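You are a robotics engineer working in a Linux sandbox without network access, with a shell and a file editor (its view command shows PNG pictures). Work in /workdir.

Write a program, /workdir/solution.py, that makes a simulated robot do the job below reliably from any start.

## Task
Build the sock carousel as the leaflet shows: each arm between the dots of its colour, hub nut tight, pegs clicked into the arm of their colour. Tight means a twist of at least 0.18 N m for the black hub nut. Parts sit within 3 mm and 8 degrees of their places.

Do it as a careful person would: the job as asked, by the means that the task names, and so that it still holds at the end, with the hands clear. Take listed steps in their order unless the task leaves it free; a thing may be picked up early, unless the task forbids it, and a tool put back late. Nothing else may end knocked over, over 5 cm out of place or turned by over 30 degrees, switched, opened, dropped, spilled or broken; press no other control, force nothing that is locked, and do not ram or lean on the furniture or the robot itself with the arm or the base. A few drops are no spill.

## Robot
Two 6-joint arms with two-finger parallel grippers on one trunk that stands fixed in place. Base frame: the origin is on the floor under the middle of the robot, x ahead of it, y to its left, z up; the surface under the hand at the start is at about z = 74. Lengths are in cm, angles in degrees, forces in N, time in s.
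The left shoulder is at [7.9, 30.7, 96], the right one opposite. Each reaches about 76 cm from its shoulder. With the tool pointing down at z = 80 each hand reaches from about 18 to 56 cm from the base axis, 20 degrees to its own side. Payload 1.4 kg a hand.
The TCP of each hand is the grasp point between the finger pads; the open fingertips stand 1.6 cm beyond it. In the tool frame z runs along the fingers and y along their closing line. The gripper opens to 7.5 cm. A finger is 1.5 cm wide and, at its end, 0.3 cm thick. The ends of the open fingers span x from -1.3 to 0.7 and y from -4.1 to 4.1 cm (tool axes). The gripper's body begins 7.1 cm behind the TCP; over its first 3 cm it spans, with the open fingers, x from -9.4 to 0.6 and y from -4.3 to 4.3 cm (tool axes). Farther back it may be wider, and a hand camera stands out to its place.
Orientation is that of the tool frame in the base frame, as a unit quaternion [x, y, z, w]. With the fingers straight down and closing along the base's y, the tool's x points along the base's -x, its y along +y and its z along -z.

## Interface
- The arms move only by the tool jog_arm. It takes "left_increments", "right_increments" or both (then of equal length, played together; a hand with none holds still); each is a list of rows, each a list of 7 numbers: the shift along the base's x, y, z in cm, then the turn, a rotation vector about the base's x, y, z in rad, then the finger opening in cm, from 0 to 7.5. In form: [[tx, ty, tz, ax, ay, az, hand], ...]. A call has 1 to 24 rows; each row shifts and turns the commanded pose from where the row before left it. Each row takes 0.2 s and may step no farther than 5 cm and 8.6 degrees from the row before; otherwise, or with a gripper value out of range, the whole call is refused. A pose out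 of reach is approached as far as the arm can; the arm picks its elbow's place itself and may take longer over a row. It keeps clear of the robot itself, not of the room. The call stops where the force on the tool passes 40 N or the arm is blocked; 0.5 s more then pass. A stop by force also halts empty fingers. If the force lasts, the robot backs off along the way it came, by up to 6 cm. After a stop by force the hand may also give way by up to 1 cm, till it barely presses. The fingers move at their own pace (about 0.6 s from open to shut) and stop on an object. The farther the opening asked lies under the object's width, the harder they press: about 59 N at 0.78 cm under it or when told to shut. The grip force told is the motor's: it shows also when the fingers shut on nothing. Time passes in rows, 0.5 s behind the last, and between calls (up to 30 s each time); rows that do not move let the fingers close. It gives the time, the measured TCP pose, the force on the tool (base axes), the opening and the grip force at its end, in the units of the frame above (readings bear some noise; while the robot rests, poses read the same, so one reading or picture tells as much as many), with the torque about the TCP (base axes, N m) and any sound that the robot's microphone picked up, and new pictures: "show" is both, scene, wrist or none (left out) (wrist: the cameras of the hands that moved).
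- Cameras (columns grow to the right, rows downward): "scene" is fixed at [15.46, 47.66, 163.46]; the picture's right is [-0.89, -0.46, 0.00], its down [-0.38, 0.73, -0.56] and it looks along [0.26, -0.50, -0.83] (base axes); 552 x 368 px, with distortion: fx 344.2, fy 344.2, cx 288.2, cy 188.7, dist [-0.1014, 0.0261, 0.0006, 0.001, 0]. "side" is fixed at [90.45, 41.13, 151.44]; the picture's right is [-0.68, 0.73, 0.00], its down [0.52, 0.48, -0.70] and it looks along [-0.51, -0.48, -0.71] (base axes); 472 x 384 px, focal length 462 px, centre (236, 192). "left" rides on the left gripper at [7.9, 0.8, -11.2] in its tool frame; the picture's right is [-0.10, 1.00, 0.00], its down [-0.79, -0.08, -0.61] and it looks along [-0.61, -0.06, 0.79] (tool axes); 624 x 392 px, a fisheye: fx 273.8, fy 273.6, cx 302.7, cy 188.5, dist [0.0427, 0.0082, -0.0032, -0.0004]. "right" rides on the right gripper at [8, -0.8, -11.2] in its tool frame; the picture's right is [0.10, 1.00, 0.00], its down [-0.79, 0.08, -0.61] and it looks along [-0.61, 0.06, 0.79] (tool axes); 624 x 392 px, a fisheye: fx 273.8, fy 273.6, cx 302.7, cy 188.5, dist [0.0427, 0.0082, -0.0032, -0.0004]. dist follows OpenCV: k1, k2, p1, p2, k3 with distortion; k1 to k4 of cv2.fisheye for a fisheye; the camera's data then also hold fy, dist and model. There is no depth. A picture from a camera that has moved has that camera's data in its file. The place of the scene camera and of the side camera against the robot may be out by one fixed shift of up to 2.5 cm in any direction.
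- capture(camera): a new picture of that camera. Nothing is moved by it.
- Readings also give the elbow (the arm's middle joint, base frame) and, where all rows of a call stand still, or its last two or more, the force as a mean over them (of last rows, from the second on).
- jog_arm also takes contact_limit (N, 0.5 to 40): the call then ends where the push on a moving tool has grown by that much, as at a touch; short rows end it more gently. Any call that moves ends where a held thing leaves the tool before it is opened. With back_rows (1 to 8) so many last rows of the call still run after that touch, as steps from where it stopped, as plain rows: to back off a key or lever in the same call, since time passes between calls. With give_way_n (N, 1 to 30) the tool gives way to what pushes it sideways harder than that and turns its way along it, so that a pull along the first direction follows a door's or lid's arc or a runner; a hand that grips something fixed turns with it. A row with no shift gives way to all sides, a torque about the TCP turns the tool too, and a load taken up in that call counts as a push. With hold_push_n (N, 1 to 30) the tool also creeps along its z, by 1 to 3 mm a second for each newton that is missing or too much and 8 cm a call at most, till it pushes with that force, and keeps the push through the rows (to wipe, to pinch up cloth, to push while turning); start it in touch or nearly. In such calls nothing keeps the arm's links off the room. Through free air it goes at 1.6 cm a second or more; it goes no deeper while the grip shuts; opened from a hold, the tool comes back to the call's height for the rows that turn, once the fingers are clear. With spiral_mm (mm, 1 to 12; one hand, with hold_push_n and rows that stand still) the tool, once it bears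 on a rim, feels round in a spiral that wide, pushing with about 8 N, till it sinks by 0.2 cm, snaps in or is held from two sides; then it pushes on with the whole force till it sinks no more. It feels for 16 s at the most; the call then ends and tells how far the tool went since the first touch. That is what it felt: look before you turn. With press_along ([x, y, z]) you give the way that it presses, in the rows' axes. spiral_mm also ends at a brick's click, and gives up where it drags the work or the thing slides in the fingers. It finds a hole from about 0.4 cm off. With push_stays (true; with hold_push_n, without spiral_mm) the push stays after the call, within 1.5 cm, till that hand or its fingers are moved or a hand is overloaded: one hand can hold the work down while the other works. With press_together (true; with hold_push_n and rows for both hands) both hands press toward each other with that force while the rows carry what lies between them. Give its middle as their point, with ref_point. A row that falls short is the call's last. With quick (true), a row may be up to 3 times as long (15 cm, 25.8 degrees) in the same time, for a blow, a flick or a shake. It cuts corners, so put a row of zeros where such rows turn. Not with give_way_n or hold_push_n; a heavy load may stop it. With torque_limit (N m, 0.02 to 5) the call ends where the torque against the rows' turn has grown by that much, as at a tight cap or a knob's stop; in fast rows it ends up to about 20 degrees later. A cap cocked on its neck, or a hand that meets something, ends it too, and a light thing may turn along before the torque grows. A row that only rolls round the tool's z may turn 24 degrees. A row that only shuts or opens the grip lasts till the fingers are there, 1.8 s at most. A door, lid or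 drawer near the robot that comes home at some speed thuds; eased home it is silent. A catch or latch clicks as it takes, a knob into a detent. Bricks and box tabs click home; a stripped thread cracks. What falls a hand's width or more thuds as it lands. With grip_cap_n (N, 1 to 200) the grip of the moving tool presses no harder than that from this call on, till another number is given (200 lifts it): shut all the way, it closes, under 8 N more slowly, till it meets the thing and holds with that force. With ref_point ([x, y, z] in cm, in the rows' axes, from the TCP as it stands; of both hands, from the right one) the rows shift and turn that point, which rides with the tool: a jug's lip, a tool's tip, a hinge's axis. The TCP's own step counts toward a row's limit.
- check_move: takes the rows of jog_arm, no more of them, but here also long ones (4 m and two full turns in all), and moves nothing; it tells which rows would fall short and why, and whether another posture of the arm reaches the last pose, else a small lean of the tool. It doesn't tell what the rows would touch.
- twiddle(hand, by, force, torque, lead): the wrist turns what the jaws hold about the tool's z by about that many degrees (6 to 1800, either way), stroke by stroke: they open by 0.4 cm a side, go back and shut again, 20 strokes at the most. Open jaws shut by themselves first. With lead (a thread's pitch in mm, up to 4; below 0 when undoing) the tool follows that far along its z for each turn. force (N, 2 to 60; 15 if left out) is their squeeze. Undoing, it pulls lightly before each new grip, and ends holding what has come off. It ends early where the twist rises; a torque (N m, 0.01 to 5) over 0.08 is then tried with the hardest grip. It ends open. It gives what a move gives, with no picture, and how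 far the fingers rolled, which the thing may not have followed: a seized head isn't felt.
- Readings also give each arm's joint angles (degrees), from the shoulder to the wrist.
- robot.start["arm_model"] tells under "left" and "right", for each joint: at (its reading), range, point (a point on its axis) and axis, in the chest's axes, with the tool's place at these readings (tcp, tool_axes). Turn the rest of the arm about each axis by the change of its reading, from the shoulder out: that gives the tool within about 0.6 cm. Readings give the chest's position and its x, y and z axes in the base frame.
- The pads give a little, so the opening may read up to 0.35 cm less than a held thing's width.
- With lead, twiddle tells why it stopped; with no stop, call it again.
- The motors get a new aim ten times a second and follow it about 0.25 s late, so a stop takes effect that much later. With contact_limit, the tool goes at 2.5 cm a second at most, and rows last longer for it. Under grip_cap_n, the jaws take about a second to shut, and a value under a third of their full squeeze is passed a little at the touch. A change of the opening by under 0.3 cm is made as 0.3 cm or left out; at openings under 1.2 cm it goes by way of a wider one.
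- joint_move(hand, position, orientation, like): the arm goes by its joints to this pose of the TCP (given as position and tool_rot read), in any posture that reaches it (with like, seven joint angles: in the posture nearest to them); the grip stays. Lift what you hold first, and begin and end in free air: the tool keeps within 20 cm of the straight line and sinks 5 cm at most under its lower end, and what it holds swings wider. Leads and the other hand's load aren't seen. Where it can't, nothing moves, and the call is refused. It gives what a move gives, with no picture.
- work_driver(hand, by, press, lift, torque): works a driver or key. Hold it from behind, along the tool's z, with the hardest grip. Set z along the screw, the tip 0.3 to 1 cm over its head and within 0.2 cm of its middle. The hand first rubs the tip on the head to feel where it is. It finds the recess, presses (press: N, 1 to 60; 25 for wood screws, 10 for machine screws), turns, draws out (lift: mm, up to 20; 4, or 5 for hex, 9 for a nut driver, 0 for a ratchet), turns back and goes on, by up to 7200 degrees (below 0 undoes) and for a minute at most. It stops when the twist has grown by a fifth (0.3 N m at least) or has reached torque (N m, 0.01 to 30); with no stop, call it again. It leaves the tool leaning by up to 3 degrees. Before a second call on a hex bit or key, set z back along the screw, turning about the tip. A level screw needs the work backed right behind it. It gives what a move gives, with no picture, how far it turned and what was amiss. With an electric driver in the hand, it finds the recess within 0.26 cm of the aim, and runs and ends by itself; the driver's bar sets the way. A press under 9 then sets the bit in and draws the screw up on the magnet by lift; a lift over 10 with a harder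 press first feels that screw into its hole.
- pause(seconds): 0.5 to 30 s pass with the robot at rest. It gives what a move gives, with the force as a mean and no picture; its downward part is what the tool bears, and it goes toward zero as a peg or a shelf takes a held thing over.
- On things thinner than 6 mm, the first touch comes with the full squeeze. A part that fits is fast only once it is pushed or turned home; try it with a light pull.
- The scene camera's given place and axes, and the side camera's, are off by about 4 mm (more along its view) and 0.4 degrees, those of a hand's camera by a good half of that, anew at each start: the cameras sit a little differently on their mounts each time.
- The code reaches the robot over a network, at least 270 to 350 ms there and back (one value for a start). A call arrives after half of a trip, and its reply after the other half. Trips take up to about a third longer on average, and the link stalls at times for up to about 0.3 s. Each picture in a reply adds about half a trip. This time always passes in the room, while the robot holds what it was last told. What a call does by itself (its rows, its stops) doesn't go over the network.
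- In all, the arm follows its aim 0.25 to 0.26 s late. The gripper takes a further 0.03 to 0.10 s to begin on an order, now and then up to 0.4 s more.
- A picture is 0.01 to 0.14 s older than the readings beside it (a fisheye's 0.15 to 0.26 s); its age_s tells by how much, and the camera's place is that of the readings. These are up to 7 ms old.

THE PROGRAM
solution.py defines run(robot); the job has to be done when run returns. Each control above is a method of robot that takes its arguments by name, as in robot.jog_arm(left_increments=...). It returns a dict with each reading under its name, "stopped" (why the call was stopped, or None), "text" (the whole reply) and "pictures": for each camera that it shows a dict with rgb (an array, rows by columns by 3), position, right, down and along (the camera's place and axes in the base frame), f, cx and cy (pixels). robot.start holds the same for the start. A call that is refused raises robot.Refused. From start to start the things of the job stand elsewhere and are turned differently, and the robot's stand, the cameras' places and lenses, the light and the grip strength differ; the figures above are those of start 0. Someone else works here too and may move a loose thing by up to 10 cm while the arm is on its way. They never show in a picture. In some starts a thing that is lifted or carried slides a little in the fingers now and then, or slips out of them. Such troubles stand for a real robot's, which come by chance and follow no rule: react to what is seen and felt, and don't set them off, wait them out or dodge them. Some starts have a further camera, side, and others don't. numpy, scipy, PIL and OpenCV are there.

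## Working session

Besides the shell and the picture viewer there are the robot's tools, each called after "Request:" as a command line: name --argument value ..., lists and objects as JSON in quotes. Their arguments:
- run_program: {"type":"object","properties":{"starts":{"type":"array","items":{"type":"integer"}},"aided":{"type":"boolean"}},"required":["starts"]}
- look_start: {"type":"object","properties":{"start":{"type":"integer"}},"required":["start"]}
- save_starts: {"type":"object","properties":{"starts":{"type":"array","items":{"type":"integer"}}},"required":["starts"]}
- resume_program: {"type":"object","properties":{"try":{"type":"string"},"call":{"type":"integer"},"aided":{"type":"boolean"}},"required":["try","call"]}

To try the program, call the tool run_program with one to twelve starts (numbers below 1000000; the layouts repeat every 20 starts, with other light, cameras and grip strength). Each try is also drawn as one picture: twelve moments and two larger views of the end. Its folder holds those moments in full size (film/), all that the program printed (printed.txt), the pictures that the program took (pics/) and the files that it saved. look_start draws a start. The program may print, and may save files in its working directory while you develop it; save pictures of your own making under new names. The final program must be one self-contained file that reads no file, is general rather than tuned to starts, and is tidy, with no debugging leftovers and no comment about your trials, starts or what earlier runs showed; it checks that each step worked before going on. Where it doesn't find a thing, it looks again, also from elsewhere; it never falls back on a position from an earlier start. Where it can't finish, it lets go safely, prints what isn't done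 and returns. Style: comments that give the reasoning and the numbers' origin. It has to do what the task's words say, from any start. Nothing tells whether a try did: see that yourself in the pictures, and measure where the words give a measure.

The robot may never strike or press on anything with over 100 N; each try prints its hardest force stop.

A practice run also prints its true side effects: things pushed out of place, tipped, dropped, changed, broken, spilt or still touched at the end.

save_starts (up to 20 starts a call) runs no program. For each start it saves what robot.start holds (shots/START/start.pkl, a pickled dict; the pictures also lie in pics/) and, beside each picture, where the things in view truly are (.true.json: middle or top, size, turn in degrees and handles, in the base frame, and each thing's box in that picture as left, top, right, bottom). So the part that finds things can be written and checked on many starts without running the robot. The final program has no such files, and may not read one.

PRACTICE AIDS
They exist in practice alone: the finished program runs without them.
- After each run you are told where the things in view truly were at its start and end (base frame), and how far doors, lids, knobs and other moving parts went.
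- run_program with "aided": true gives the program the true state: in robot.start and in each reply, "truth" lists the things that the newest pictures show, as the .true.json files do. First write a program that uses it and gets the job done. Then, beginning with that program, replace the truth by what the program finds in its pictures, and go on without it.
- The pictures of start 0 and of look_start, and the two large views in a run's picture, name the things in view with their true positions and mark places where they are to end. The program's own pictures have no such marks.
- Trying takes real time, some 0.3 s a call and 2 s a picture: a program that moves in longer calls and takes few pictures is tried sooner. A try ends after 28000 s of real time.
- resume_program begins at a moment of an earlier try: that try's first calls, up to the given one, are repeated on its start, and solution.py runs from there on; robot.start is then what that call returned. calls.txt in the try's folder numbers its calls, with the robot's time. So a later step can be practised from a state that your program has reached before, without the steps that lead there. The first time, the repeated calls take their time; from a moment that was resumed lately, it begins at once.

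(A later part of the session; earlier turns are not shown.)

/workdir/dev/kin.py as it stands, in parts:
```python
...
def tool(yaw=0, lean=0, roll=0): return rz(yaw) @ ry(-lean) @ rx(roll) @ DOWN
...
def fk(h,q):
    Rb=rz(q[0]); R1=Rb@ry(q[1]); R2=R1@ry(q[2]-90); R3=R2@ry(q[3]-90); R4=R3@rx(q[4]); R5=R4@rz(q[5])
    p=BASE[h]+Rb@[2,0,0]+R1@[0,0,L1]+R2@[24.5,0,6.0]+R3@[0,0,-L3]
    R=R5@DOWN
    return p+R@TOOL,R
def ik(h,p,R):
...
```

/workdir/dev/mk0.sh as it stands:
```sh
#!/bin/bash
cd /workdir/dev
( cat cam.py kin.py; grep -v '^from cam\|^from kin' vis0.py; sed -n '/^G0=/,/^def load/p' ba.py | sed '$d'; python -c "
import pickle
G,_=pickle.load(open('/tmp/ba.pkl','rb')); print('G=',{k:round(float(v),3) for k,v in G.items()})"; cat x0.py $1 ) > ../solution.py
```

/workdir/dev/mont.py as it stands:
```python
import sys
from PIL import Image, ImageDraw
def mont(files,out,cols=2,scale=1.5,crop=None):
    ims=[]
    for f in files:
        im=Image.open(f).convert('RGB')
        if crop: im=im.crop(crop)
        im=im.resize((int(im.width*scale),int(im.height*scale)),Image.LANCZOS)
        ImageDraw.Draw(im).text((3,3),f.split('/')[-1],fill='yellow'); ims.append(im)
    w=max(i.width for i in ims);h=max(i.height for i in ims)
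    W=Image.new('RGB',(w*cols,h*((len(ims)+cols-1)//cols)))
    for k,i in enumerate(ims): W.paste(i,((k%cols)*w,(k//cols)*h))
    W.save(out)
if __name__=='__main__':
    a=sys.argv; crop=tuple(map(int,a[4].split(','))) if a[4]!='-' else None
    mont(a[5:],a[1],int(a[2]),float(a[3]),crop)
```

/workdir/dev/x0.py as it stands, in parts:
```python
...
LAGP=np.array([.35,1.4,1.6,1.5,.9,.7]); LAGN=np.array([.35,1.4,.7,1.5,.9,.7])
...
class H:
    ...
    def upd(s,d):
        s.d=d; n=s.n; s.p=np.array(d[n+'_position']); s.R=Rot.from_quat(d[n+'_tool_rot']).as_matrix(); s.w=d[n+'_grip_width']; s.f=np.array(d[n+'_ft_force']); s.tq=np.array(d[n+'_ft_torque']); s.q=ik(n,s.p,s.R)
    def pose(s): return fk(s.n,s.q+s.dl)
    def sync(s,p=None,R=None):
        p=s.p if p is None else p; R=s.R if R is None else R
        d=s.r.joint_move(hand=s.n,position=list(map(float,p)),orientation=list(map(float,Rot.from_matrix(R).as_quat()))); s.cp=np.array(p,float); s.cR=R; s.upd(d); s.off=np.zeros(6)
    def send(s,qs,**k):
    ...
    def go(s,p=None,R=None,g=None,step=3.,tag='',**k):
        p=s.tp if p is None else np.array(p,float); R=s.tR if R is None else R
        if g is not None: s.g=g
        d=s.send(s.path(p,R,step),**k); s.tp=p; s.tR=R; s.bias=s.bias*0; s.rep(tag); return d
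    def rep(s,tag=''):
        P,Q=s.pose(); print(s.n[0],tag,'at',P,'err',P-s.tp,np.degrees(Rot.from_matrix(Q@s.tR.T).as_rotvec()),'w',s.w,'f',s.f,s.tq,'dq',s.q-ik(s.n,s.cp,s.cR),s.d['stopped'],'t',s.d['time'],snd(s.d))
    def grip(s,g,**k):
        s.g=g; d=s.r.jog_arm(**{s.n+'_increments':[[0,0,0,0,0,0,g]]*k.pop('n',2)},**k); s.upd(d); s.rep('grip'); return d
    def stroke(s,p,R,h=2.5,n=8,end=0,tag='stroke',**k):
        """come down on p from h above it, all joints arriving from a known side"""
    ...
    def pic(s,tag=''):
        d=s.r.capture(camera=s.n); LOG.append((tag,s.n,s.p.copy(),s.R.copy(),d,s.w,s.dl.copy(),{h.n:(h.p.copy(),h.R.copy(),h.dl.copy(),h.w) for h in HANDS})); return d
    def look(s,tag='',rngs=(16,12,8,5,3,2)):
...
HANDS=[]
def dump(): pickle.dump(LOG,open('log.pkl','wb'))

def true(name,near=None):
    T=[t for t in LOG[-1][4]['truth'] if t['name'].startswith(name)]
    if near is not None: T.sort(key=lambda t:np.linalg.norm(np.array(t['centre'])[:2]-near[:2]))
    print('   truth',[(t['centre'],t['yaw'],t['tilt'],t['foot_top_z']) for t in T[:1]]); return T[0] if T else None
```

```bash
cd /workdir; cut -c1-250 runs/011_start9/printed.txt | sed -n '1,34p';  P=runs/011_start9/pics; ls $P/*.png | xargs -n1 basename | tr '\n' ' '; python dev/mont.py /tmp/a.png 3 1 - $(ls $P/*_right.png | sed -n '4,6p;8p;11,15p')
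```

```text
r  at [ 39.01 -15.99  89.99] err [ 0.01  0.01 -0.01] [ 0.18 -0.49 -0.18] w 5.4 f [ 0.1 -0.1 -2.5] [ 0.01 -0.13 -0.06] dq [ 0.38  0.97  1.32 -2.21 -0.99 -0.91] None t 100.8 
r  at [ 34.88 -36.06  88.65] err [-0.12 -0.06 -0.35] [0.21 0.5  0.93] w 5.4 f [-0.1  0.4  2.1] [-0.05  0.08  0.07] dq [ 0.27 -0.93 -1.31  1.27 -0.79  1.7 ] None t 104.5 
   look a 187 0.19 moved [0.15 0.73 0.14] delta [ 0.46  2.51 -3.89  3.99  0.76  2.5 ]
r stroke at [ 31.97 -41.3   79.11] err [-0.53  0.2  -0.39] [0.33 0.59 0.22] w 5.4 f [-0.8 -1.3  2.2] [-0.01  0.08 -0.04] dq [-0.37 -1.27 -0.52  0.95 -0.8  -0.46] None t 108.5 
   look b 128 0.16 moved [-0.14  0.36  0.04] delta [ 0.59  2.   -3.26  3.83  1.3   1.54]
r stroke at [ 32.76 -41.52  79.56] err [ 0.26 -0.02  0.06] [-0.21 -0.2  -0.25] w 5.4 f [ 0.6 -1.1  3.1] [-0.02  0.12 -0.08] dq [-0.21 -1.1  -1.01  1.03 -0.92 -0.86] None t 112.7 
   look b 137 0.17 moved [-0.01 -0.05  0.05] delta [ 0.54  2.   -3.38  4.01  1.25  1.63]
r stroke at [ 32.45 -41.68  79.44] err [-0.05 -0.18 -0.06] [-0.1   0.21 -0.09] w 5.4 f [ 0.9 -0.2  2.5] [-0.01  0.08 -0.01] dq [-0.45 -0.86 -1.19  1.12 -1.09 -0.72] None t 116.7 
   look b 135 0.19 moved [ 0.12 -0.06  0.03] delta [ 0.49  2.19 -3.77  4.22  1.32  1.7 ]
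r stroke at [ 32.44 -41.34  77.13] err [-0.06  0.16  0.03] [ 0.42 -0.03  0.26] w 5.4 f [ 0.7 -0.9  2. ] [-0.03  0.12 -0.03] dq [-0.39 -1.01 -1.01  1.21 -0.69 -0.52] None t 120.8 
   look c 124 0.14 moved [-0.09  0.1   0.  ] delta [ 0.6   2.   -3.45  4.09  1.3   1.59]
r grip at [ 32.39 -41.26  77.07] err [-0.11  0.24 -0.03] [ 0.4  -0.25  0.26] w 3.29 f [ 1.  -0.4  4.5] [ 0.05  0.11 -0.03] dq [-0.44 -1.02 -0.87  0.86 -0.61 -0.47] None t 123.5 ['left_mean force: [0.25, -0.3, -0.1]', 'right_mean force: [0.37, -0.45, 
   look held 136 0.2 moved [-0.02 -0.03  0.03] delta [ 0.55  1.98 -3.51  4.22  1.27  1.61]
r  at [ 32.57 -41.37  87.94] err [ 0.07  0.13 -0.06] [-0.19 -0.53  0.02] w 3.29 f [ 0.2 -0.8 -2.3] [ 0.04 -0.12  0.05] dq [-0.19  1.    1.29 -2.25  0.9   0.46] None t 125.7 
r  at [39.02 -5.81 87.67] err [ 0.02  0.19 -0.33] [ 0.05 -0.23  0.22] w 3.29 f [-5.5 -4.3 -0.7] [ 0.02 -0.02  0.07] dq [-0.11 -1.2   1.08 -2.3   0.8   0.67] None t 129.5 
   look held 288 0.18 moved [ 1.32 -0.83 -0.2 ] delta [-0.88  2.61 -4.28  3.45  0.21  2.9 ]
r stroke at [38.83 -6.17 81.95] err [-0.17 -0.17 -0.25] [-0.04  0.11  0.16] w 3.29 f [0.8 0.2 1.3] [-0.08  0.04 -0.03] dq [-0.39 -1.65 -0.53  0.79 -0.87 -0.5 ] None t 133.6 
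   look g 313 0.18 moved [-0.22 -0.54  0.16] delta [-1.13  2.17 -3.75  4.15 -0.28  2.87]
r stroke at [39.13 -5.91 82.27] err [0.13 0.09 0.07] [-0.21 -0.07 -0.36] w 3.29 f [ 1.4 -0.5  1.8] [-0.09  0.03 -0.03] dq [-0.35 -1.26 -1.4   1.33 -1.09 -0.9 ] None t 137.7 
   look g 314 0.21 moved [ 0.02  0.05 -0.03] delta [-1.08  2.26 -3.85  4.12 -0.33  2.83]
r stroke at [38.93 -6.07 82.24] err [-0.07 -0.07  0.04] [0.44 0.15 0.33] w 3.29 f [-0.1 -0.3  1.9] [-0.09  0.03 -0.06] dq [-0.5  -1.63 -0.82  1.   -0.64 -0.42] None t 141.9 
   look g 314 0.2 moved [-0.02 -0.01  0.02] delta [-1.09  2.24 -3.85  4.18 -0.27  2.85]
r stroke at [39.01 -5.89 80.56] err [ 0.01  0.11 -0.04] [-0.06 -0.15  0.03] w 3.29 f [1.2 0.5 1.7] [-0.08  0.01 -0.02] dq [-0.33 -1.54 -0.91  0.91 -0.77 -0.56] None t 147.1 
   look h 299 0.2 moved [-0.   -0.03  0.04] delta [-1.1   2.12 -3.73  4.14 -0.32  2.86]
r  at [38.97 -5.89 80.3 ] err [-0.03  0.11 -0.3 ] [ 0.03 -0.19  0.13] w 3.29 f [0.9 0.5 5.9] [ 0.03  0.08 -0.07] dq [-0.29 -1.84 -0.9   1.15 -0.67 -0.49] None t 149.0 
r  at [38.96 -5.86 80.26] err [-0.04  0.14 -0.34] [ 0.03 -0.19  0.13] w 3.29 f [-0.1 -1.4  7.8] [-0.03  0.08 -0.08] dq [-0.26 -2.31 -1.19  1.91 -0.67 -0.52] None t 150.2 
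r  at [38.97 -5.85 80.23] err [-0.03  0.15 -0.37] [ 0.03 -0.19  0.13] w 3.29 f [2.8 0.  8. ] [-0.04  0.06 -0.08] dq [-0.25 -2.77 -1.52  2.7  -0.67 -0.53] None t 151.4 
r  at [38.97 -5.83 80.2 ] err [-0.03  0.17 -0.4 ] [ 0.15 -0.16  0.24] w 3.29 f [ 4.1  0.9 13.1] [-0.02  0.16 -0.08] dq [-0.26 -3.3  -1.73  3.39 -0.56 -0.41] None t 152.7 
   look i 284 0.3 moved [-0.09 -0.35  0.12] delta [-1.44  1.28 -2.5   3.65 -0.27  2.92]
r  at [40.04 -6.24 78.32] err [ 1.04 -0.24 -2.28] [ -2.68   2.7  -91.05] w 5.66 f [-3.4 -1.3  3. ] [-0.02 -0.09  0.  ] dq [ -7.42  -5.91   8.61  -1.03   1.01 -84.25] the grip shut on nothing t 208.8 ['left_mean force: [0.13, -0.11, -0.03]', 'right_me
   truth [([40.0, -13.8, 76.4], -88.0, 0, [75.7, 77.2])]
r  at [40.05 -6.16 78.66] err [ 1.05 -0.16 -1.94] [ -3.18   2.39 -85.65] w 3.74 f [-1.6 -2.   0.4] [ 0.01  0.03 -0.03] dq [ -7.08  -4.98   5.99   1.11   0.5  -79.19] the grip shut on nothing t 227.2 ['left_mean force: [0.25, -0.17, -0.06]', 'right_me
   truth [([37.9, -9.7, 76.4], -84.0, 0, [75.7, 77.2])]
r  at [40.06 -6.16 78.71] err [ 1.06 -0.16 -1.89] [ -3.21   2.51 -85.65] w 0.0 f [ 0.2 -0.1 -0.6] [-0.02 -0.02  0.02] dq [ -7.12  -4.96   5.85   1.29   0.59 -79.15] the grip shut on nothing t 228.6 ['fingers rolled: 0.0', 'strokes: 0', 'stopped: the 
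083_right.png 085_right.png 088_right.png 090_right.png 093_right.png 095_right.png 097_right.png 100_right.png 102_right.png 105_right.png 107_right.png 110_right.png 115_right.png 118_right.png 121_right.png 123_right.png 125_right.png 127_right.png 129_right.png 
```

View /tmp/a.png

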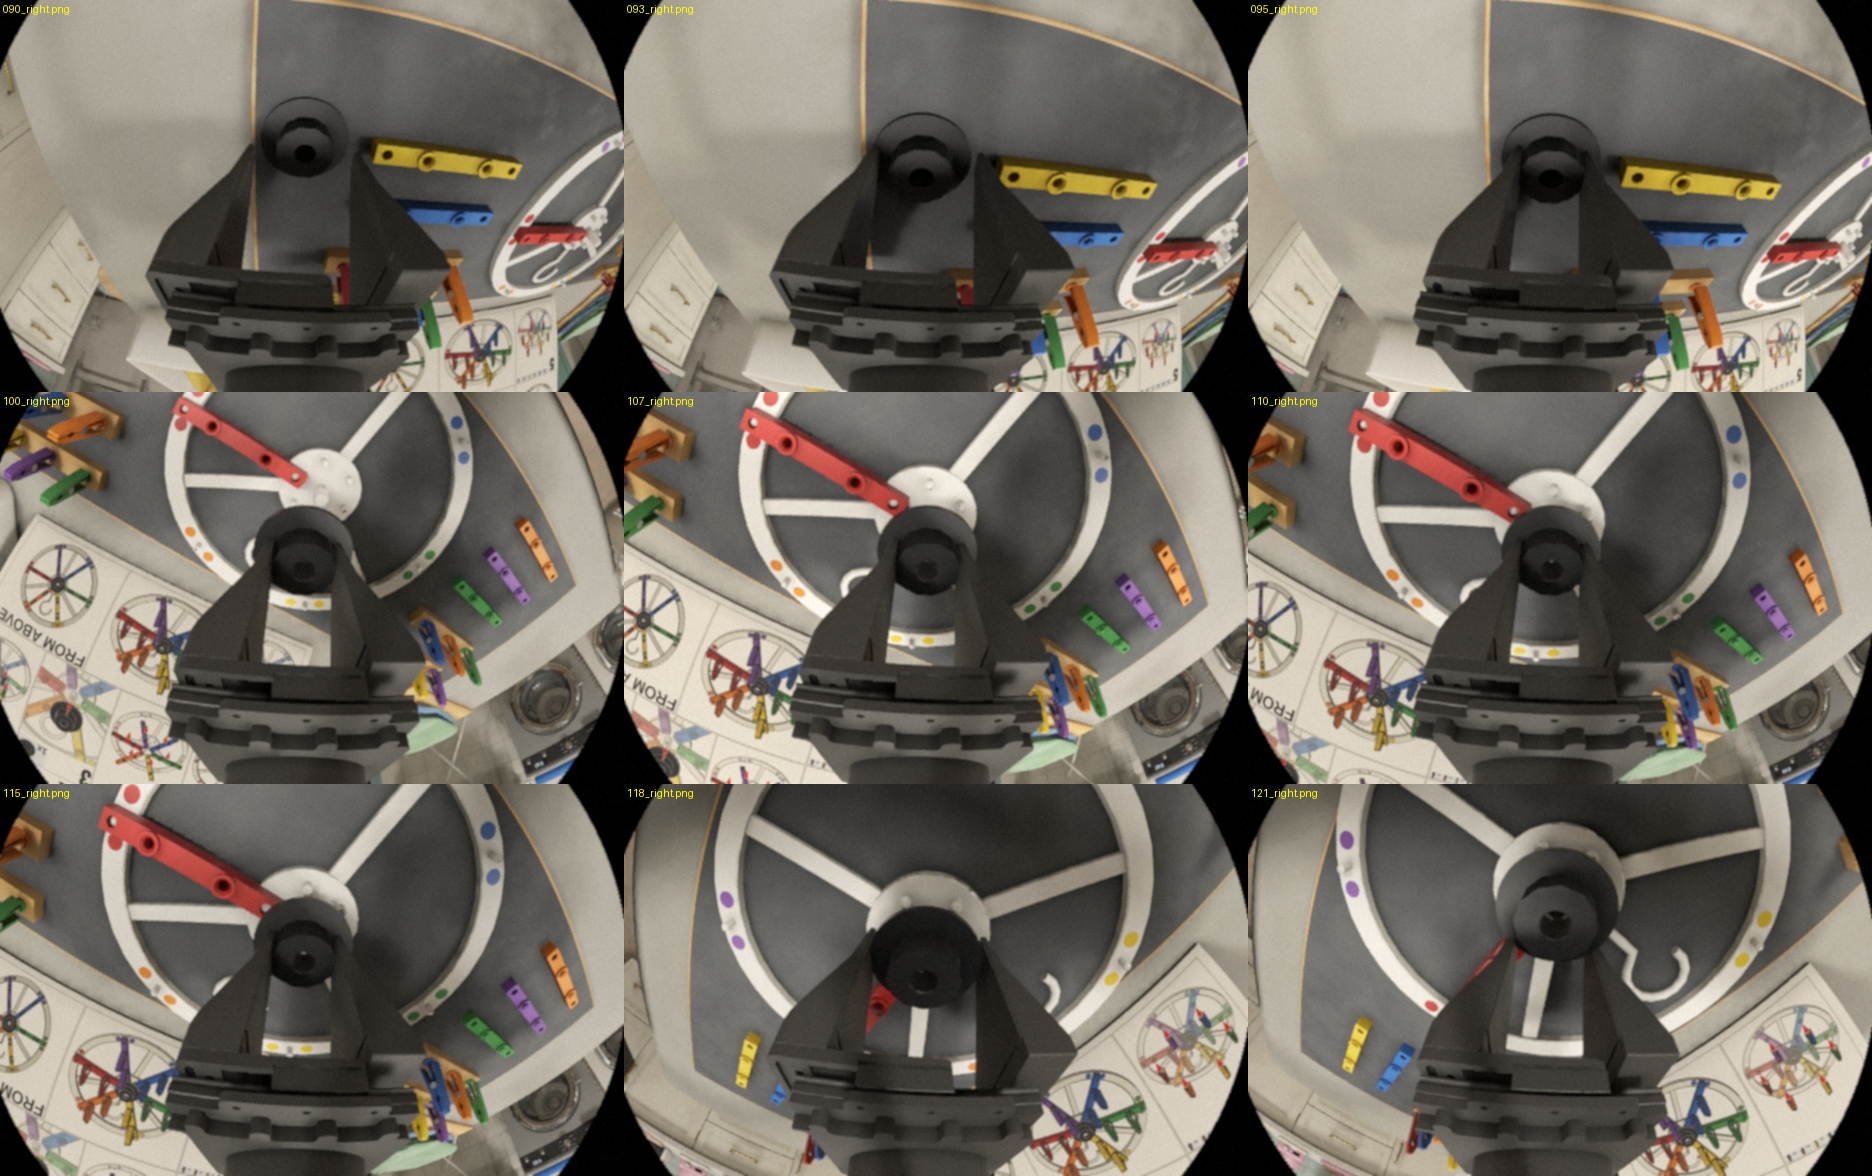

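```bash
cd /workdir; grep "147.1" runs/011_start9/calls.txt; cd dev; cat > e10.py <<'E'
B0=(37.5,-6); W=np.array([39,-6,0.])
def run(robot):
  try:
    R=H(robot,'right'); L=H(robot,'left'); HANDS.extend([R,L]); GONE.append('red'); R.g=0
    R.dl=np.array([-1.1,2.12,-3.73,4.14,-.32,2.86]); R.tp,R.tR=R.pose()
    R.cp,R.cR=fk('right',R.q-np.array([-0.33,-1.54,-0.91,0.91,-0.77,-0.56])); R.off=np.array([.35,1.4,1.1,-1.1,.9,.7])
    def turn(y0,y1,z0,z1,tag):
        qs=[]; n=int(abs(y1-y0)/7)+1; last=R.q.copy()
        for k in range(1,n+1):
            q=ik('right',np.array([39,-6,z0+(z1-z0)*k/n]),tool(y0+(y1-y0)*k/n))-R.dl; v=q-last; last=q
            R.off=np.where(v>.03,LAGP,np.where(v<-.03,-LAGN,R.off))*.85; qs.append(q+R.off); R.off=R.off/.85
        R.send(qs); R.tp=np.array([39,-6,z1]); R.tR=tool(y1); R.rep(tag)
    y=30; z=80.3
    for k in range(9):
        turn(y,-60,z-.5,z-.7,'turn'); R.look('t'); z=R.pose()[0][2]; true('red car')
        turn(-60,-59.9,z+.1,z+.1,'relax'); R.grip(4.6); R.look('o')
        turn(-60,130,z+.1,z+.1,'back'); R.look('b'); y=130
        R.grip(0)
  finally: dump()
E
./mk0.sh e10.py
```

```text
85 147.1 s jog_arm
```

Request:
resume_program --try "011_start9" --call 85 --aided true

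```text
start 9: the program crashed; ended at 239 s after 47 calls; force stops 0; side effects: none; picture: runs/012_start9/film.png
truly, at the start (base frame, cm): red carousel arm middle [27.5, -31.0, 75.6], turned -90.0 degrees; orange carousel arm middle [27.5, 19.0, 75.6], turned -90.0 degrees; yellow carousel arm middle [32.5, -31.0, 75.6], turned -90.0 degrees; green carousel arm middle [37.5, 19.0, 75.6], turned -90.0 degrees; blue carousel arm middle [37.5, -31.0, 75.6], turned -90.0 degrees; purple carousel arm middle [32.5, 19.0, 75.6], turned -90.0 degrees; red swivel peg middle [50.0, 14.5, 78.7], turned 0.0 degrees; red swivel peg middle [44.0, -36.9, 78.7], turned 0.0 degrees; orange swivel peg middle [44.0, 19.7, 78.7], turned 0.0 degrees; orange swivel peg middle [44.0, -26.5, 78.7], turned 0.0 degrees; yellow swivel peg middle [50.0, -36.9, 78.7], turned 0.0 degrees; yellow swivel peg middle [50.0, 19.7, 78.7], turned 0.0 degrees; green swivel peg middle [50.0, -26.5, 78.7], turned 0.0 degrees; green swivel peg middle [44.0, 24.9, 78.7], turned 0.0 degrees; blue swivel peg middle [44.0, -31.7, 78.7], turned 0.0 degrees; blue swivel peg middle [44.0, 14.5, 78.7], turned 0.0 degrees
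truly, at the end (base frame, cm): red carousel arm middle [33.2, -30.3, 76.4], turned -67.0 degrees; orange carousel arm middle [27.9, 18.4, 75.6], turned -89.0 degrees; yellow carousel arm middle [31.6, -39.3, 75.6], turned -19.0 degrees; green carousel arm middle [37.9, 18.6, 75.6], turned -89.0 degrees; blue carousel arm middle [40.7, -37.5, 75.6], turned -103.0 degrees; purple carousel arm middle [32.9, 18.5, 75.6], turned -89.0 degrees; red swivel peg middle [50.5, 14.3, 78.7], turned 1.0 degrees; red swivel peg middle [45.4, -37.2, 78.7], turned 1.0 degrees; orange swivel peg middle [44.4, 19.4, 78.7], turned 1.0 degrees; orange swivel peg middle [45.2, -26.8, 78.7], turned 1.0 degrees; yellow swivel peg middle [51.4, -37.1, 78.7], turned 1.0 degrees; yellow swivel peg middle [50.4, 19.5, 78.7], turned 1.0 degrees; green swivel peg middle [51.2, -26.7, 78.7], turned 1.0 degrees; green swivel peg middle [44.3, 24.6, 78.7], turned 1.0 degrees; blue swivel peg middle [45.3, -32.0, 78.7], turned 1.0 degrees; blue swivel peg middle [44.5, 14.2, 78.7], turned 1.0 degrees
81.09] err [0.05 0.07 0.77] [-0.48  2.99  8.25] w 4.61 f [-0.2 -0.5  5.7] [ 0.26 -0.14 -0.1 ] dq [-0.89  1.41 -3.98  6.33  2.2   8.28] None t 216.9 ['right hand out of reach, approached as far as the arm can: row 1 (row 1: joint 6 at its end (1 is at the shoulder); short by 0.1 cm and 6.0 degrees)']
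   look b 173 0.12 moved [-1.91  0.62 -0.85] delta [ 10.76  31.56 -47.39  17.8    1.02 -22.23]
r grip at [36.6  -5.46 80.3 ] err [-2.4   0.54 -0.02] [-0.83  4.53  8.31] w 0.0 f [-0.3  1.   1.1] [ 0.   -0.01 -0.12] dq [-0.94  1.21 -3.91  7.54  3.24  8.46] None t 219.5 ['left_mean force: [0.06, -0.13, -0.15]', 'right_mean force: [-0.64, 0.58, 2.62]']
r turn at [37.09 -4.51 80.59] err [-1.91  1.49  1.07] [-0.74 -6.85  9.86] w 0.0 f [ 3.7  0.3 -2. ] [0.06 0.07 0.03] dq [ 5.24 -4.84  5.72 -5.35 -3.27  5.72] None t 227.1 
   look t 16 0.08 moved [ -4.94   6.19 -10.14] delta [ 35.67  48.37 -45.8    8.97 -26.87 -81.31]
   truth [([33.2, -30.3, 76.4], -67.0, 0, [75.7, 77.2])]
r relax at [38.38 -5.98 72.16] err [-0.62  0.02  1.61] [ 4.68 -4.17  3.47] w 0.0 f [-3.5  2.3 -0.4] [-0.05 -0.01 -0.02] dq [-0.1  -7.48  9.42 -9.69  1.43  3.17] None t 229.8 
r grip at [37.82 -5.73 72.36] err [-1.18  0.27  1.81] [ 5.81 -3.08  5.68] w 4.56 f [-0.7  1.1  0.6] [ 0.01 -0.01 -0.02] dq [-0.04 -7.57  9.34 -9.02  3.04  5.24] None t 231.8 ['left_mean force: [0.01, 0.12, -0.23]', 'right_mean force: [-0.47, 0.68, 0.22]']
   look o 4 0.02 moved [ 1.04  0.04 -2.92] delta [ 35.75  48.77 -28.6  -23.77 -28.64 -95.84]
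r back at [37.   -8.77 69.84] err [-2.   -2.77 -0.7 ] [ -7.13   6.51 -73.71] w 4.56 f [ 1.1 -2.1 -0.1] [ 0.03  0.07 -0.04] dq [ -7.34  10.7  -17.49  16.11   4.49 292.84] None t 238.4 ['right hand out of reach, approached as far as the arm can: row 1 (row 1: joint 6 at its end (1 is at the shoulder); short by 0.4 cm and 6.0 degrees)']
Traceback (most recent call last):
  File "solution.py", line 241, in run
    turn(-60,130,z+.1,z+.1,'back'); R.look('b'); y=130
                                    ~~~~~~^^^^^
  File "solution.py", line 213, in look
    c=v['cam']; dR=c.R@c0.R.T; P2=c.c+dR@(s.p-c0.c); s.dl=ik(s.n,P2,dR@s.R)-s.q
                                                          ~~~~~~~~~~~~~~~~~^~~~
TypeError: unsupported operand type(s) for -: 'NoneType' and 'float'
```

```bash
cd /workdir; grep -v "look\|relax" runs/012_start9/printed.txt | sed "s/\['left_mean.*//; s/dq \[[^]]*\]//" | cut -c1-200
```

```text
r turn at [38.85 -5.75 80.36] err [-0.15  0.25  0.76] [ 0.21 -0.38  1.85] w 3.29 f [4.  3.7 3.8] [-0.59  0.16  0.07]  None t 150.7 
   truth [([38.8, -13.8, 76.4], -89.0, 0, [75.7, 77.2])]
r grip at [38.72 -6.07 80.24] err [-0.28 -0.07 -0.13] [-0.35  0.34  0.15] w 4.58 f [-3.5 -2.6  0.3] [ 0.05 -0.05  0.06]  None t 154.1 
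r back at [39.2  -5.87 80.45] err [0.2  0.13 0.09] [ 0.29 -0.51 -1.63] w 4.58 f [4.4 3.3 1.4] [ 0.07 -0.03 -0.07]  None t 162.0 
r grip at [39.32 -5.61 80.26] err [ 0.32  0.39 -0.1 ] [-0.22 -0.1  -1.24] w 3.17 f [4.3 4.5 0.9] [-0.03  0.18 -0.11]  None t 164.1 
r turn at [38.8  -5.99 80.  ] err [-0.2   0.01  0.44] [0.12 0.34 1.67] w 3.17 f [5.1 2.2 3.3] [-0.11  0.07  0.05]  None t 171.3 
   truth [([38.1, -14.2, 76.4], -90.0, 0, [75.7, 77.2])]
r grip at [38.7  -5.94 80.21] err [-0.3   0.06  0.02] [-0.28  0.31  0.24] w 4.58 f [-4.4 -2.5  0.9] [-0.01 -0.09  0.04]  None t 174.6 
r back at [38.46 -5.76 80.66] err [-0.54  0.24  0.47] [ 1.07  0.62 -1.96] w 4.58 f [3.  3.6 3.8] [-0.14  0.15 -0.15]  None t 182.6 
r grip at [39.32 -2.94 80.2 ] err [0.32 3.06 0.01] [ 3.1   2.36 -2.01] w 0.0 f [3.  1.5 0.6] [-0.03  0.06 -0.06]  None t 184.9 
r turn at [40.18 -5.7  80.2 ] err [1.18 0.3  0.81] [ 0.9  -2.79  1.48] w 0.0 f [5.4 3.5 4.4] [-0.03  0.13  0.1 ]  None t 192.3 
   truth [([37.5, -19.3, 76.4], -87.0, 0, [75.7, 77.2])]
r grip at [39.26 -5.52 80.17] err [ 0.26  0.48 -0.03] [ 1.07 -0.84 -0.28] w 4.61 f [0.2 0.  1.3] [-0.03  0.01  0.03]  None t 196.1 
r back at [36.79 -7.5  82.57] err [-2.21 -1.5   2.37] [-2.84  3.78 -3.65] w 4.63 f [-7.2 -2.3 21.8] [ 0.22 -0.19 -0.28]  None t 204.3 
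r grip at [37.99 -4.52 80.06] err [-1.01  1.48 -0.14] [ 7.14 -1.1  -5.3 ] w 3.96 f [-4.6  0.2 20.4] [-0.6   0.69 -0.13]  None t 207.0 
STOP stopped in row 4 (right hand): the held thing left the tool; the commanded pose is now the measured one
r turn at [37.43 -5.56 79.31] err [-1.57  0.44 -0.1 ] [  5.12  -0.84 172.19] w 0.0 f [0.1 0.6 0.4] [-0.02 -0.02 -0.04]  stopped in row 4 (right hand): the held thing left the tool; the commanded pose 
   truth [([33.0, -27.2, 76.4], -77.0, 0, [75.7, 77.2])]
r grip at [37.29 -5.01 80.72] err [-1.71  0.99  0.41] [  5.34  -1.57 171.59] w 4.61 f [ 0.1 -1.7  1.8] [-0.03 -0.07  0.  ]  None t 213.1 
r back at [39.05 -5.93 81.09] err [0.05 0.07 0.77] [-0.48  2.99  8.25] w 4.61 f [-0.2 -0.5  5.7] [ 0.26 -0.14 -0.1 ]  None t 216.9 ['right hand out of reach, approached as far as the arm can: row 1 (r
r grip at [36.6  -5.46 80.3 ] err [-2.4   0.54 -0.02] [-0.83  4.53  8.31] w 0.0 f [-0.3  1.   1.1] [ 0.   -0.01 -0.12]  None t 219.5 
r turn at [37.09 -4.51 80.59] err [-1.91  1.49  1.07] [-0.74 -6.85  9.86] w 0.0 f [ 3.7  0.3 -2. ] [0.06 0.07 0.03]  None t 227.1 
   truth [([33.2, -30.3, 76.4], -67.0, 0, [75.7, 77.2])]
r grip at [37.82 -5.73 72.36] err [-1.18  0.27  1.81] [ 5.81 -3.08  5.68] w 4.56 f [-0.7  1.1  0.6] [ 0.01 -0.01 -0.02]  None t 231.8 
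r back at [37.   -8.77 69.84] err [-2.   -2.77 -0.7 ] [ -7.13   6.51 -73.71] w 4.56 f [ 1.1 -2.1 -0.1] [ 0.03  0.07 -0.04]  None t 238.4 ['right hand out of reach, approached as far as the arm can: ro
Traceback (most recent call last):
  File "solution.py", line 241, in run
    c=v['cam']; dR=c.R@c0.R.T; P2=c.c+dR@(s.p-c0.c); s.dl=ik(s.n,P2,dR@s.R)-s.q
                                                          ~~~~~~~~~~~~~~~~~^~~~
TypeError: unsupported operand type(s) for -: 'NoneType' and 'float'
```

```bash
cd /workdir/dev; cat > reach2.py <<'E'
from kin import *
ANG=dict(green=90,yellow=30,orange=-30,red=-90,purple=-150,blue=150)
def ok(q,emin=40): return q is not None and q[2]>emin and q[2]<165 and abs(q[3])<82 and abs(q[4])<80 and abs(q[5])<110
u=lambda a:np.array([np.cos(np.radians(a)),np.sin(np.radians(a)),0])
def can(h,p,yaws,lean,off=0,up=4):
    return any(ok(ik(h,np.array(p)+off*u(y),tool(y,lean))) and ok(ik(h,np.array(p)+off*u(y)+[0,0,up],tool(y,lean)),34) for y in yaws)
def best(h,p,y0,t,y1,off=0):
    for lean in sorted(range(-20,55,5),key=abs):
        if can(h,p,y0,lean,off) and can(h,t,y1,lean,off): return lean
    return 99
ARM=dict(red=(-10,-25),yellow=(-5,-25),blue=(0,-25),orange=(-10,25),purple=(-5,25),green=(0,25))
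PR=dict(red=(6.5,-30.9),blue=(6.5,-25.7),orange=(6.5,-20.5),yellow=(12.5,-30.9),purple=(12.5,-25.7),green=(12.5,-20.5))
PL=dict(blue=(6.5,20.5),orange=(6.5,25.7),green=(6.5,30.9),red=(12.5,20.5),yellow=(12.5,25.7),purple=(12.5,30.9))
for B in [(37.5,-6),(42.5,-6),(42.5,-11),(42.5,-16),(47.5,-11),(47.5,-1),(47.5,4)]:
    B=np.array([*B,0]); W=B+[1.5,0,0]; print('wheel',W)
    for c,a in ANG.items():
        s=f'{c:7s} arm '
        for h in ('left','right'):
            s+=f" {h[0]}{best(h,B+[*ARM[c],76.9],[90,-90],W+7.9*u(a)+[0,0,77.7],[a,a+180]):3d}"
        for nm,y0,y1 in (('exact',[0,180],[a,a+180]),('cross',[90,-90],[a+90,a-90]),('free',[0,180],range(-180,180,15))):
            T={}
            for side,PP in (('L',PL),('R',PR)):
                for r in (5.4,10.4):
                    T[side,r]=min((abs(best(h,B+[*PP[c],81],y0,W+r*u(a)+[0,0,82],y1)),h[0]) for h in ('left','right'))
            o=min([(T['L',5.4],T['R',10.4]),(T['R',5.4],T['L',10.4])],key=lambda o:(max(o[0][0],o[1][0]),o[0][0]+o[1][0]))
            s+=f' | {nm} in {o[0][1]}{o[0][0]:2d} out {o[1][1]}{o[1][0]:2d}'
        print(s)
E
python reach2.py
```

```text
wheel [39. -6.  0.]
green   arm  l  0 r 30 | exact in r 0 out l 0 | cross in l 0 out r 0 | free in l 0 out r 0
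yellow  arm  l 50 r  5 | exact in r 0 out l 0 | cross in r 0 out l15 | free in l 0 out r 0
orange  arm  l 25 r 15 | exact in l20 out r 0 | cross in r45 out r 0 | free in l20 out r 0
red     arm  l 45 r  0 | exact in l20 out r 0 | cross in l20 out r 0 | free in l20 out r 0
purple  arm  l  0 r 25 | exact in l 0 out r 0 | cross in l 5 out r 0 | free in l 0 out r 0
blue    arm  l 99 r  0 | exact in l 0 out r 0 | cross in l 0 out r 0 | free in l 0 out r 0
wheel [44. -6.  0.]
green   arm  l  0 r 40 | exact in r10 out l 0 | cross in r 5 out l 0 | free in r10 out l 0
yellow  arm  l 99 r 15 | exact in l35 out r25 | cross in r 0 out l25 | free in r10 out l25
orange  arm  l 30 r 25 | exact in l30 out r10 | cross in r 5 out l99 | free in l30 out r 0
red     arm  l 50 r  0 | exact in l30 out r 0 | cross in l30 out r 0 | free in l25 out r 0
purple  arm  l  0 r 30 | exact in r10 out l10 | cross in r 0 out l10 | free in r10 out l10
blue    arm  l 99 r  0 | exact in r 0 out l 0 | cross in l 0 out r 0 | free in l 0 out r 0
wheel [ 44. -11.   0.]
green   arm  l 10 r 30 | exact in r10 out l 5 | cross in r 0 out l 5 | free in r10 out l 0
yellow  arm  l 99 r 10 | exact in r10 out l99 | cross in r 0 out l35 | free in r10 out l30
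orange  arm  l 40 r 10 | exact in l35 out r 5 | cross in r 0 out r50 | free in l35 out r 0
red     arm  l 99 r  0 | exact in l40 out r 0 | cross in l45 out r 0 | free in l35 out r 0
purple  arm  l 99 r 20 | exact in l99 out r10 | cross in r 0 out l20 | free in r10 out l20
blue    arm  l 99 r  0 | exact in r 0 out l 5 | cross in l 0 out r 0 | free in l 5 out r 0
wheel [ 44. -16.   0.]
green   arm  l 20 r 20 | exact in r10 out l15 | cross in r 0 out l15 | free in r10 out l15
yellow  arm  l 99 r  5 | exact in r50 out r15 | cross in l35 out r 0 | free in l35 out r15
orange  arm  l 99 r  0 | exact in r 0 out r35 | cross in r40 out r 0 | free in r35 out r 0
red     arm  l 99 r  0 | exact in r40 out r 0 | cross in r50 out r 0 | free in r40 out r 0
purple  arm  l 99 r  5 | exact in l99 out r10 | cross in l30 out r 0 | free in l30 out r10
blue    arm  l 99 r  0 | exact in r 0 out l10 | cross in r 0 out l10 | free in r 0 out l10
wheel [ 49. -11.   0.]
green   arm  l 20 r 40 | exact in r20 out l20 | cross in l99 out l20 | free in r20 out l20
yellow  arm  l 99 r 20 | exact in r25 out l99 | cross in l99 out l99 | free in l35 out r30
orange  arm  l 50 r 20 | exact in l45 out r25 | cross in r10 out l99 | free in l45 out r20
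red     arm  l 99 r  0 | exact in l99 out r10 | cross in l99 out r 0 | free in l40 out r10
purple  arm  l 99 r 30 | exact in l99 out r20 | cross in l99 out l99 | free in l30 out r20
blue    arm  l 99 r  0 | exact in r 5 out l15 | cross in r 0 out l 0 | free in r 5 out l15
wheel [49. -1.  0.]
green   arm  l  0 r 99 | exact in r30 out l 5 | cross in l99 out l 5 | free in r25 out l 5
yellow  arm  l 99 r 30 | exact in l35 out r40 | cross in l99 out l99 | free in r30 out l30
orange  arm  l 35 r 40 | exact in l30 out r40 | cross in r25 out l99 | free in l30 out r30
red     arm  l 45 r  0 | exact in l35 out r 5 | cross in l99 out r 5 | free in l25 out r 5
purple  arm  l  0 r 50 | exact in l20 out r20 | cross in l99 out l99 | free in l20 out r20
blue    arm  l 99 r  0 | exact in l10 out r 5 | cross in l 0 out r 5 | free in l10 out r 5
wheel [49.  4.  0.]
green   arm  l  0 r 99 | exact in r40 out l 5 | cross in l99 out l 0 | free in r30 out l 5
yellow  arm  l 45 r 40 | exact in r35 out l35 | cross in l99 out l99 | free in r35 out l25
orange  arm  l 30 r 99 | exact in r50 out l35 | cross in r30 out l99 | free in l25 out r35
red     arm  l 35 r  5 | exact in l25 out r 5 | cross in l99 out r10 | free in l20 out r 5
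purple  arm  l  0 r 99 | exact in l20 out r20 | cross in l99 out l99 | free in l20 out r20
blue    arm  l 99 r  0 | exact in l 5 out r30 | cross in l 0 out r15 | free in l 5 out r15
```

```bash
cd /workdir; grep "142.4\|145.8" runs/010_start9/calls.txt; cd dev; cat > e11.py <<'E'
B0=(37.5,-6); W=np.array([39,-6,0.])
def run(robot):
  try:
    R=H(robot,'right'); L=H(robot,'left'); HANDS.extend([R,L]); GONE.append('red'); R.g=0
    R.dl=np.array([-.74,2.11,-3.5,3.8,.1,2.58]); R.sync()
    def J(rows,**k):
        d=robot.jog_arm(right_increments=rows,**k); R.upd(d); R.cp=R.cp+np.array(rows)[:,:3].sum(0); R.rep()
    T=tool(45,0); P=[38.95,-11.5,83.4]
    R.go([39,-11.4,88],T); R.look('f')
    for k in range(3): R.stroke(P,T); R.look('g'); true('red swivel',R.p)
    d=R.stroke(P,T,end=1.6); R.look('h'); true('red swivel',R.p)
    n=0
    for k in range(9):
        J([[0,0,-.25,0,0,0,0]]*2); n+=1
        if 'snap' in R.d['text']: break
    R.pic(); true('red swivel',R.p)
    J([[0,0,.5,0,0,0,0]]*n); R.pic(); true('red swivel',R.p); true('red car')
    for y in (60,75,90):
        R.go([39.05,-11.45,81.6],tool(y,0)); R.pic(); true('red swivel',R.p); true('red car')
  finally: dump()
E
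./mk0.sh e11.py
```

```text
88 142.4 s jog_arm
89 145.8 s jog_arm
```

Request:
resume_program --try "010_start9" --call 89 --aided true

```text
start 9: the program ran to its end; ended at 182 s after 25 calls; force stops 0; side effects: sock red peg1 is still touched; picture: runs/013_start9/film.png
truly, at the start (base frame, cm): red carousel arm middle [27.5, -31.0, 75.6], turned -90.0 degrees; orange carousel arm middle [27.5, 19.0, 75.6], turned -90.0 degrees; yellow carousel arm middle [32.5, -31.0, 75.6], turned -90.0 degrees; green carousel arm middle [37.5, 19.0, 75.6], turned -90.0 degrees; blue carousel arm middle [37.5, -31.0, 75.6], turned -90.0 degrees; purple carousel arm middle [32.5, 19.0, 75.6], turned -90.0 degrees; red swivel peg middle [50.0, 14.5, 78.7], turned 0.0 degrees; red swivel peg middle [44.0, -36.9, 78.7], turned 0.0 degrees; orange swivel peg middle [44.0, 19.7, 78.7], turned 0.0 degrees; orange swivel peg middle [44.0, -26.5, 78.7], turned 0.0 degrees; yellow swivel peg middle [50.0, -36.9, 78.7], turned 0.0 degrees; yellow swivel peg middle [50.0, 19.7, 78.7], turned 0.0 degrees; green swivel peg middle [50.0, -26.5, 78.7], turned 0.0 degrees; green swivel peg middle [44.0, 24.9, 78.7], turned 0.0 degrees; blue swivel peg middle [44.0, -31.7, 78.7], turned 0.0 degrees; blue swivel peg middle [44.0, 14.5, 78.7], turned 0.0 degrees
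truly, at the end (base frame, cm): red carousel arm middle [39.1, -13.9, 76.4], turned -89.0 degrees; orange carousel arm middle [27.5, 19.0, 75.6], turned -90.0 degrees; yellow carousel arm middle [32.5, -31.0, 75.6], turned -90.0 degrees; green carousel arm middle [37.5, 19.0, 75.6], turned -90.0 degrees; blue carousel arm middle [37.5, -31.0, 75.6], turned -90.0 degrees; purple carousel arm middle [32.5, 19.0, 75.6], turned -90.0 degrees; red swivel peg middle [50.0, 14.5, 78.7], turned 0.0 degrees; red swivel peg middle [39.1, -11.4, 79.8], turned 90.0 degrees; orange swivel peg middle [44.0, 19.7, 78.7], turned 0.0 degrees; orange swivel peg middle [44.0, -26.5, 78.7], turned 0.0 degrees; yellow swivel peg middle [50.0, -36.9, 78.7], turned 0.0 degrees; yellow swivel peg middle [50.0, 19.7, 78.7], turned 0.0 degrees; green swivel peg middle [50.0, -26.5, 78.7], turned 0.0 degrees; green swivel peg middle [44.0, 24.9, 78.7], turned 0.0 degrees; blue swivel peg middle [44.0, -31.7, 78.7], turned 0.0 degrees; blue swivel peg middle [44.0, 14.5, 78.7], turned 0.0 degrees
moved [ 0.02 -0.01  0.03] delta [-1.    2.1  -3.61  4.06 -0.01  2.7 ]
   truth [([39.3, -11.5, 81.6], 46.0, 1, [78.0, 85.2])]
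r stroke at [ 38.99 -11.45  82.35] err [0.04 0.05 0.55] [-0.41  0.07 -0.11] w 1.1 f [ 0.  -0.5  5.1] [-0.08  0.06 -0.06] dq [-0.4  -1.66 -1.84  2.45 -1.   -0.69] None t 166.5 
   look h 263 0.15 moved [ 0.03 -0.03  0.03] delta [-1.05  2.03 -3.59  4.04 -0.02  2.75]
   truth [([39.2, -11.3, 80.6], 45.0, 1, [76.9, 84.2])]
r  at [ 39.06 -11.44  82.17] err [0.11 0.06 0.37] [-0.3  -0.21 -0.12] w 1.1 f [1.7 0.4 7.5] [-0.03  0.02 -0.04] dq [-0.37 -2.08 -1.89  2.69 -1.04 -0.72] None t 168.3 
r  at [ 39.06 -11.44  82.08] err [0.11 0.06 0.28] [-0.15 -0.27  0.03] w 1.1 f [1.7 0.  8.7] [-0.06  0.09 -0.04] dq [-0.38 -2.68 -1.92  3.19 -0.95 -0.56] None t 169.5 
r  at [ 39.06 -11.46  81.96] err [0.11 0.04 0.16] [-0.15 -0.27  0.03] w 1.1 f [ 2.1  0.1 11.8] [-0.09  0.06  0.  ] dq [-0.4  -3.15 -2.09  3.83 -0.95 -0.54] None t 170.8 
r  at [ 39.03 -11.44  81.9 ] err [0.08 0.06 0.1 ] [-0.11 -0.38  0.03] w 1.1 f [ 1.7 -0.7 13.3] [-0.08  0.08 -0.06] dq [-0.36 -3.81 -2.12  4.41 -0.97 -0.58] None t 172.0 
r  at [ 39.03 -11.43  81.46] err [ 0.08  0.07 -0.34] [-0.11 -0.38  0.03] w 1.1 f [ 0.2 -0.3 12.5] [ 0.04  0.11 -0.05] dq [-0.35 -3.96 -2.03  4.47 -0.97 -0.59] None t 173.3 ['heard: snap']
   truth [([39.2, -11.3, 79.8], 46.0, 1, [76.2, 83.4])]
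r  at [ 39.02 -11.46  81.64] err [ 0.07  0.04 -0.16] [-0.11 -0.38  0.03] w 1.1 f [-1.2 -0.6  6.8] [ 0.08 -0.12 -0.03] dq [-0.38 -1.4  -0.51  0.4  -0.97 -0.56] None t 175.7 
   truth [([39.2, -11.3, 79.8], 46.0, 1, [76.2, 83.4])]
   truth [([39.2, -13.9, 76.4], -90.0, 0, [75.7, 77.2])]
r  at [ 39.16 -11.5   81.74] err [ 0.11 -0.05  0.14] [ 0.25 -0.44 -1.18] w 1.1 f [4.8 2.7 2.2] [ 0.   -0.02 -0.08] dq [-0.58  1.02 -1.37  1.15 -0.93 -1.64] None t 177.7 
   truth [([39.2, -11.3, 79.8], 60.0, 1, [76.2, 83.4])]
   truth [([39.2, -13.9, 76.4], -90.0, 0, [75.7, 77.2])]
r  at [ 39.16 -11.52  81.76] err [ 0.11 -0.07  0.16] [ 0.33 -0.38 -1.22] w 1.1 f [5.2 2.6 2.9] [-0.02  0.07 -0.11] dq [-0.64  1.03 -1.44  1.22 -0.84 -1.63] None t 179.8 
   truth [([39.1, -11.4, 79.8], 75.0, 1, [76.2, 83.4])]
   truth [([39.1, -13.9, 76.4], -89.0, 0, [75.7, 77.2])]
r  at [ 39.27 -11.55  81.81] err [ 0.22 -0.1   0.21] [ 0.07 -0.96 -1.46] w 1.1 f [4.7 2.5 2.1] [ 0.08  0.07 -0.1 ] dq [-0.54  0.93 -1.36  0.9   0.41 -1.97] None t 181.7 
   truth [([39.1, -11.4, 79.8], 90.0, 1, [76.2, 83.4])]
   truth [([39.1, -13.9, 76.4], -89.0, 0, [75.7, 77.2])]
```

```bash
cd /workdir; ls runs/010_start9/film; python - <<'E'
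from PIL import Image
import glob
print([Image.open(f).size for f in sorted(glob.glob('runs/010_start9/film/*'))][:14], Image.open('runs/010_start9/film.png').size)
E
python dev/mont.py /tmp/a.png 2 2 - start0/pics/000_side.png shots/5/pics/000_scene.png
```

```text
00_96s.png
01_104s.png
02_113s.png
03_119s.png
04_127s.png
05_134s.png
06_142s.png
07_150s.png
08_158s.png
09_168s.png
10_179s.png
11_187s.png
[(640, 400), (640, 400), (640, 400), (640, 400), (640, 400), (640, 400), (640, 400), (640, 400), (640, 400), (640, 400), (640, 400), (640, 400)] (1280, 1000)
```

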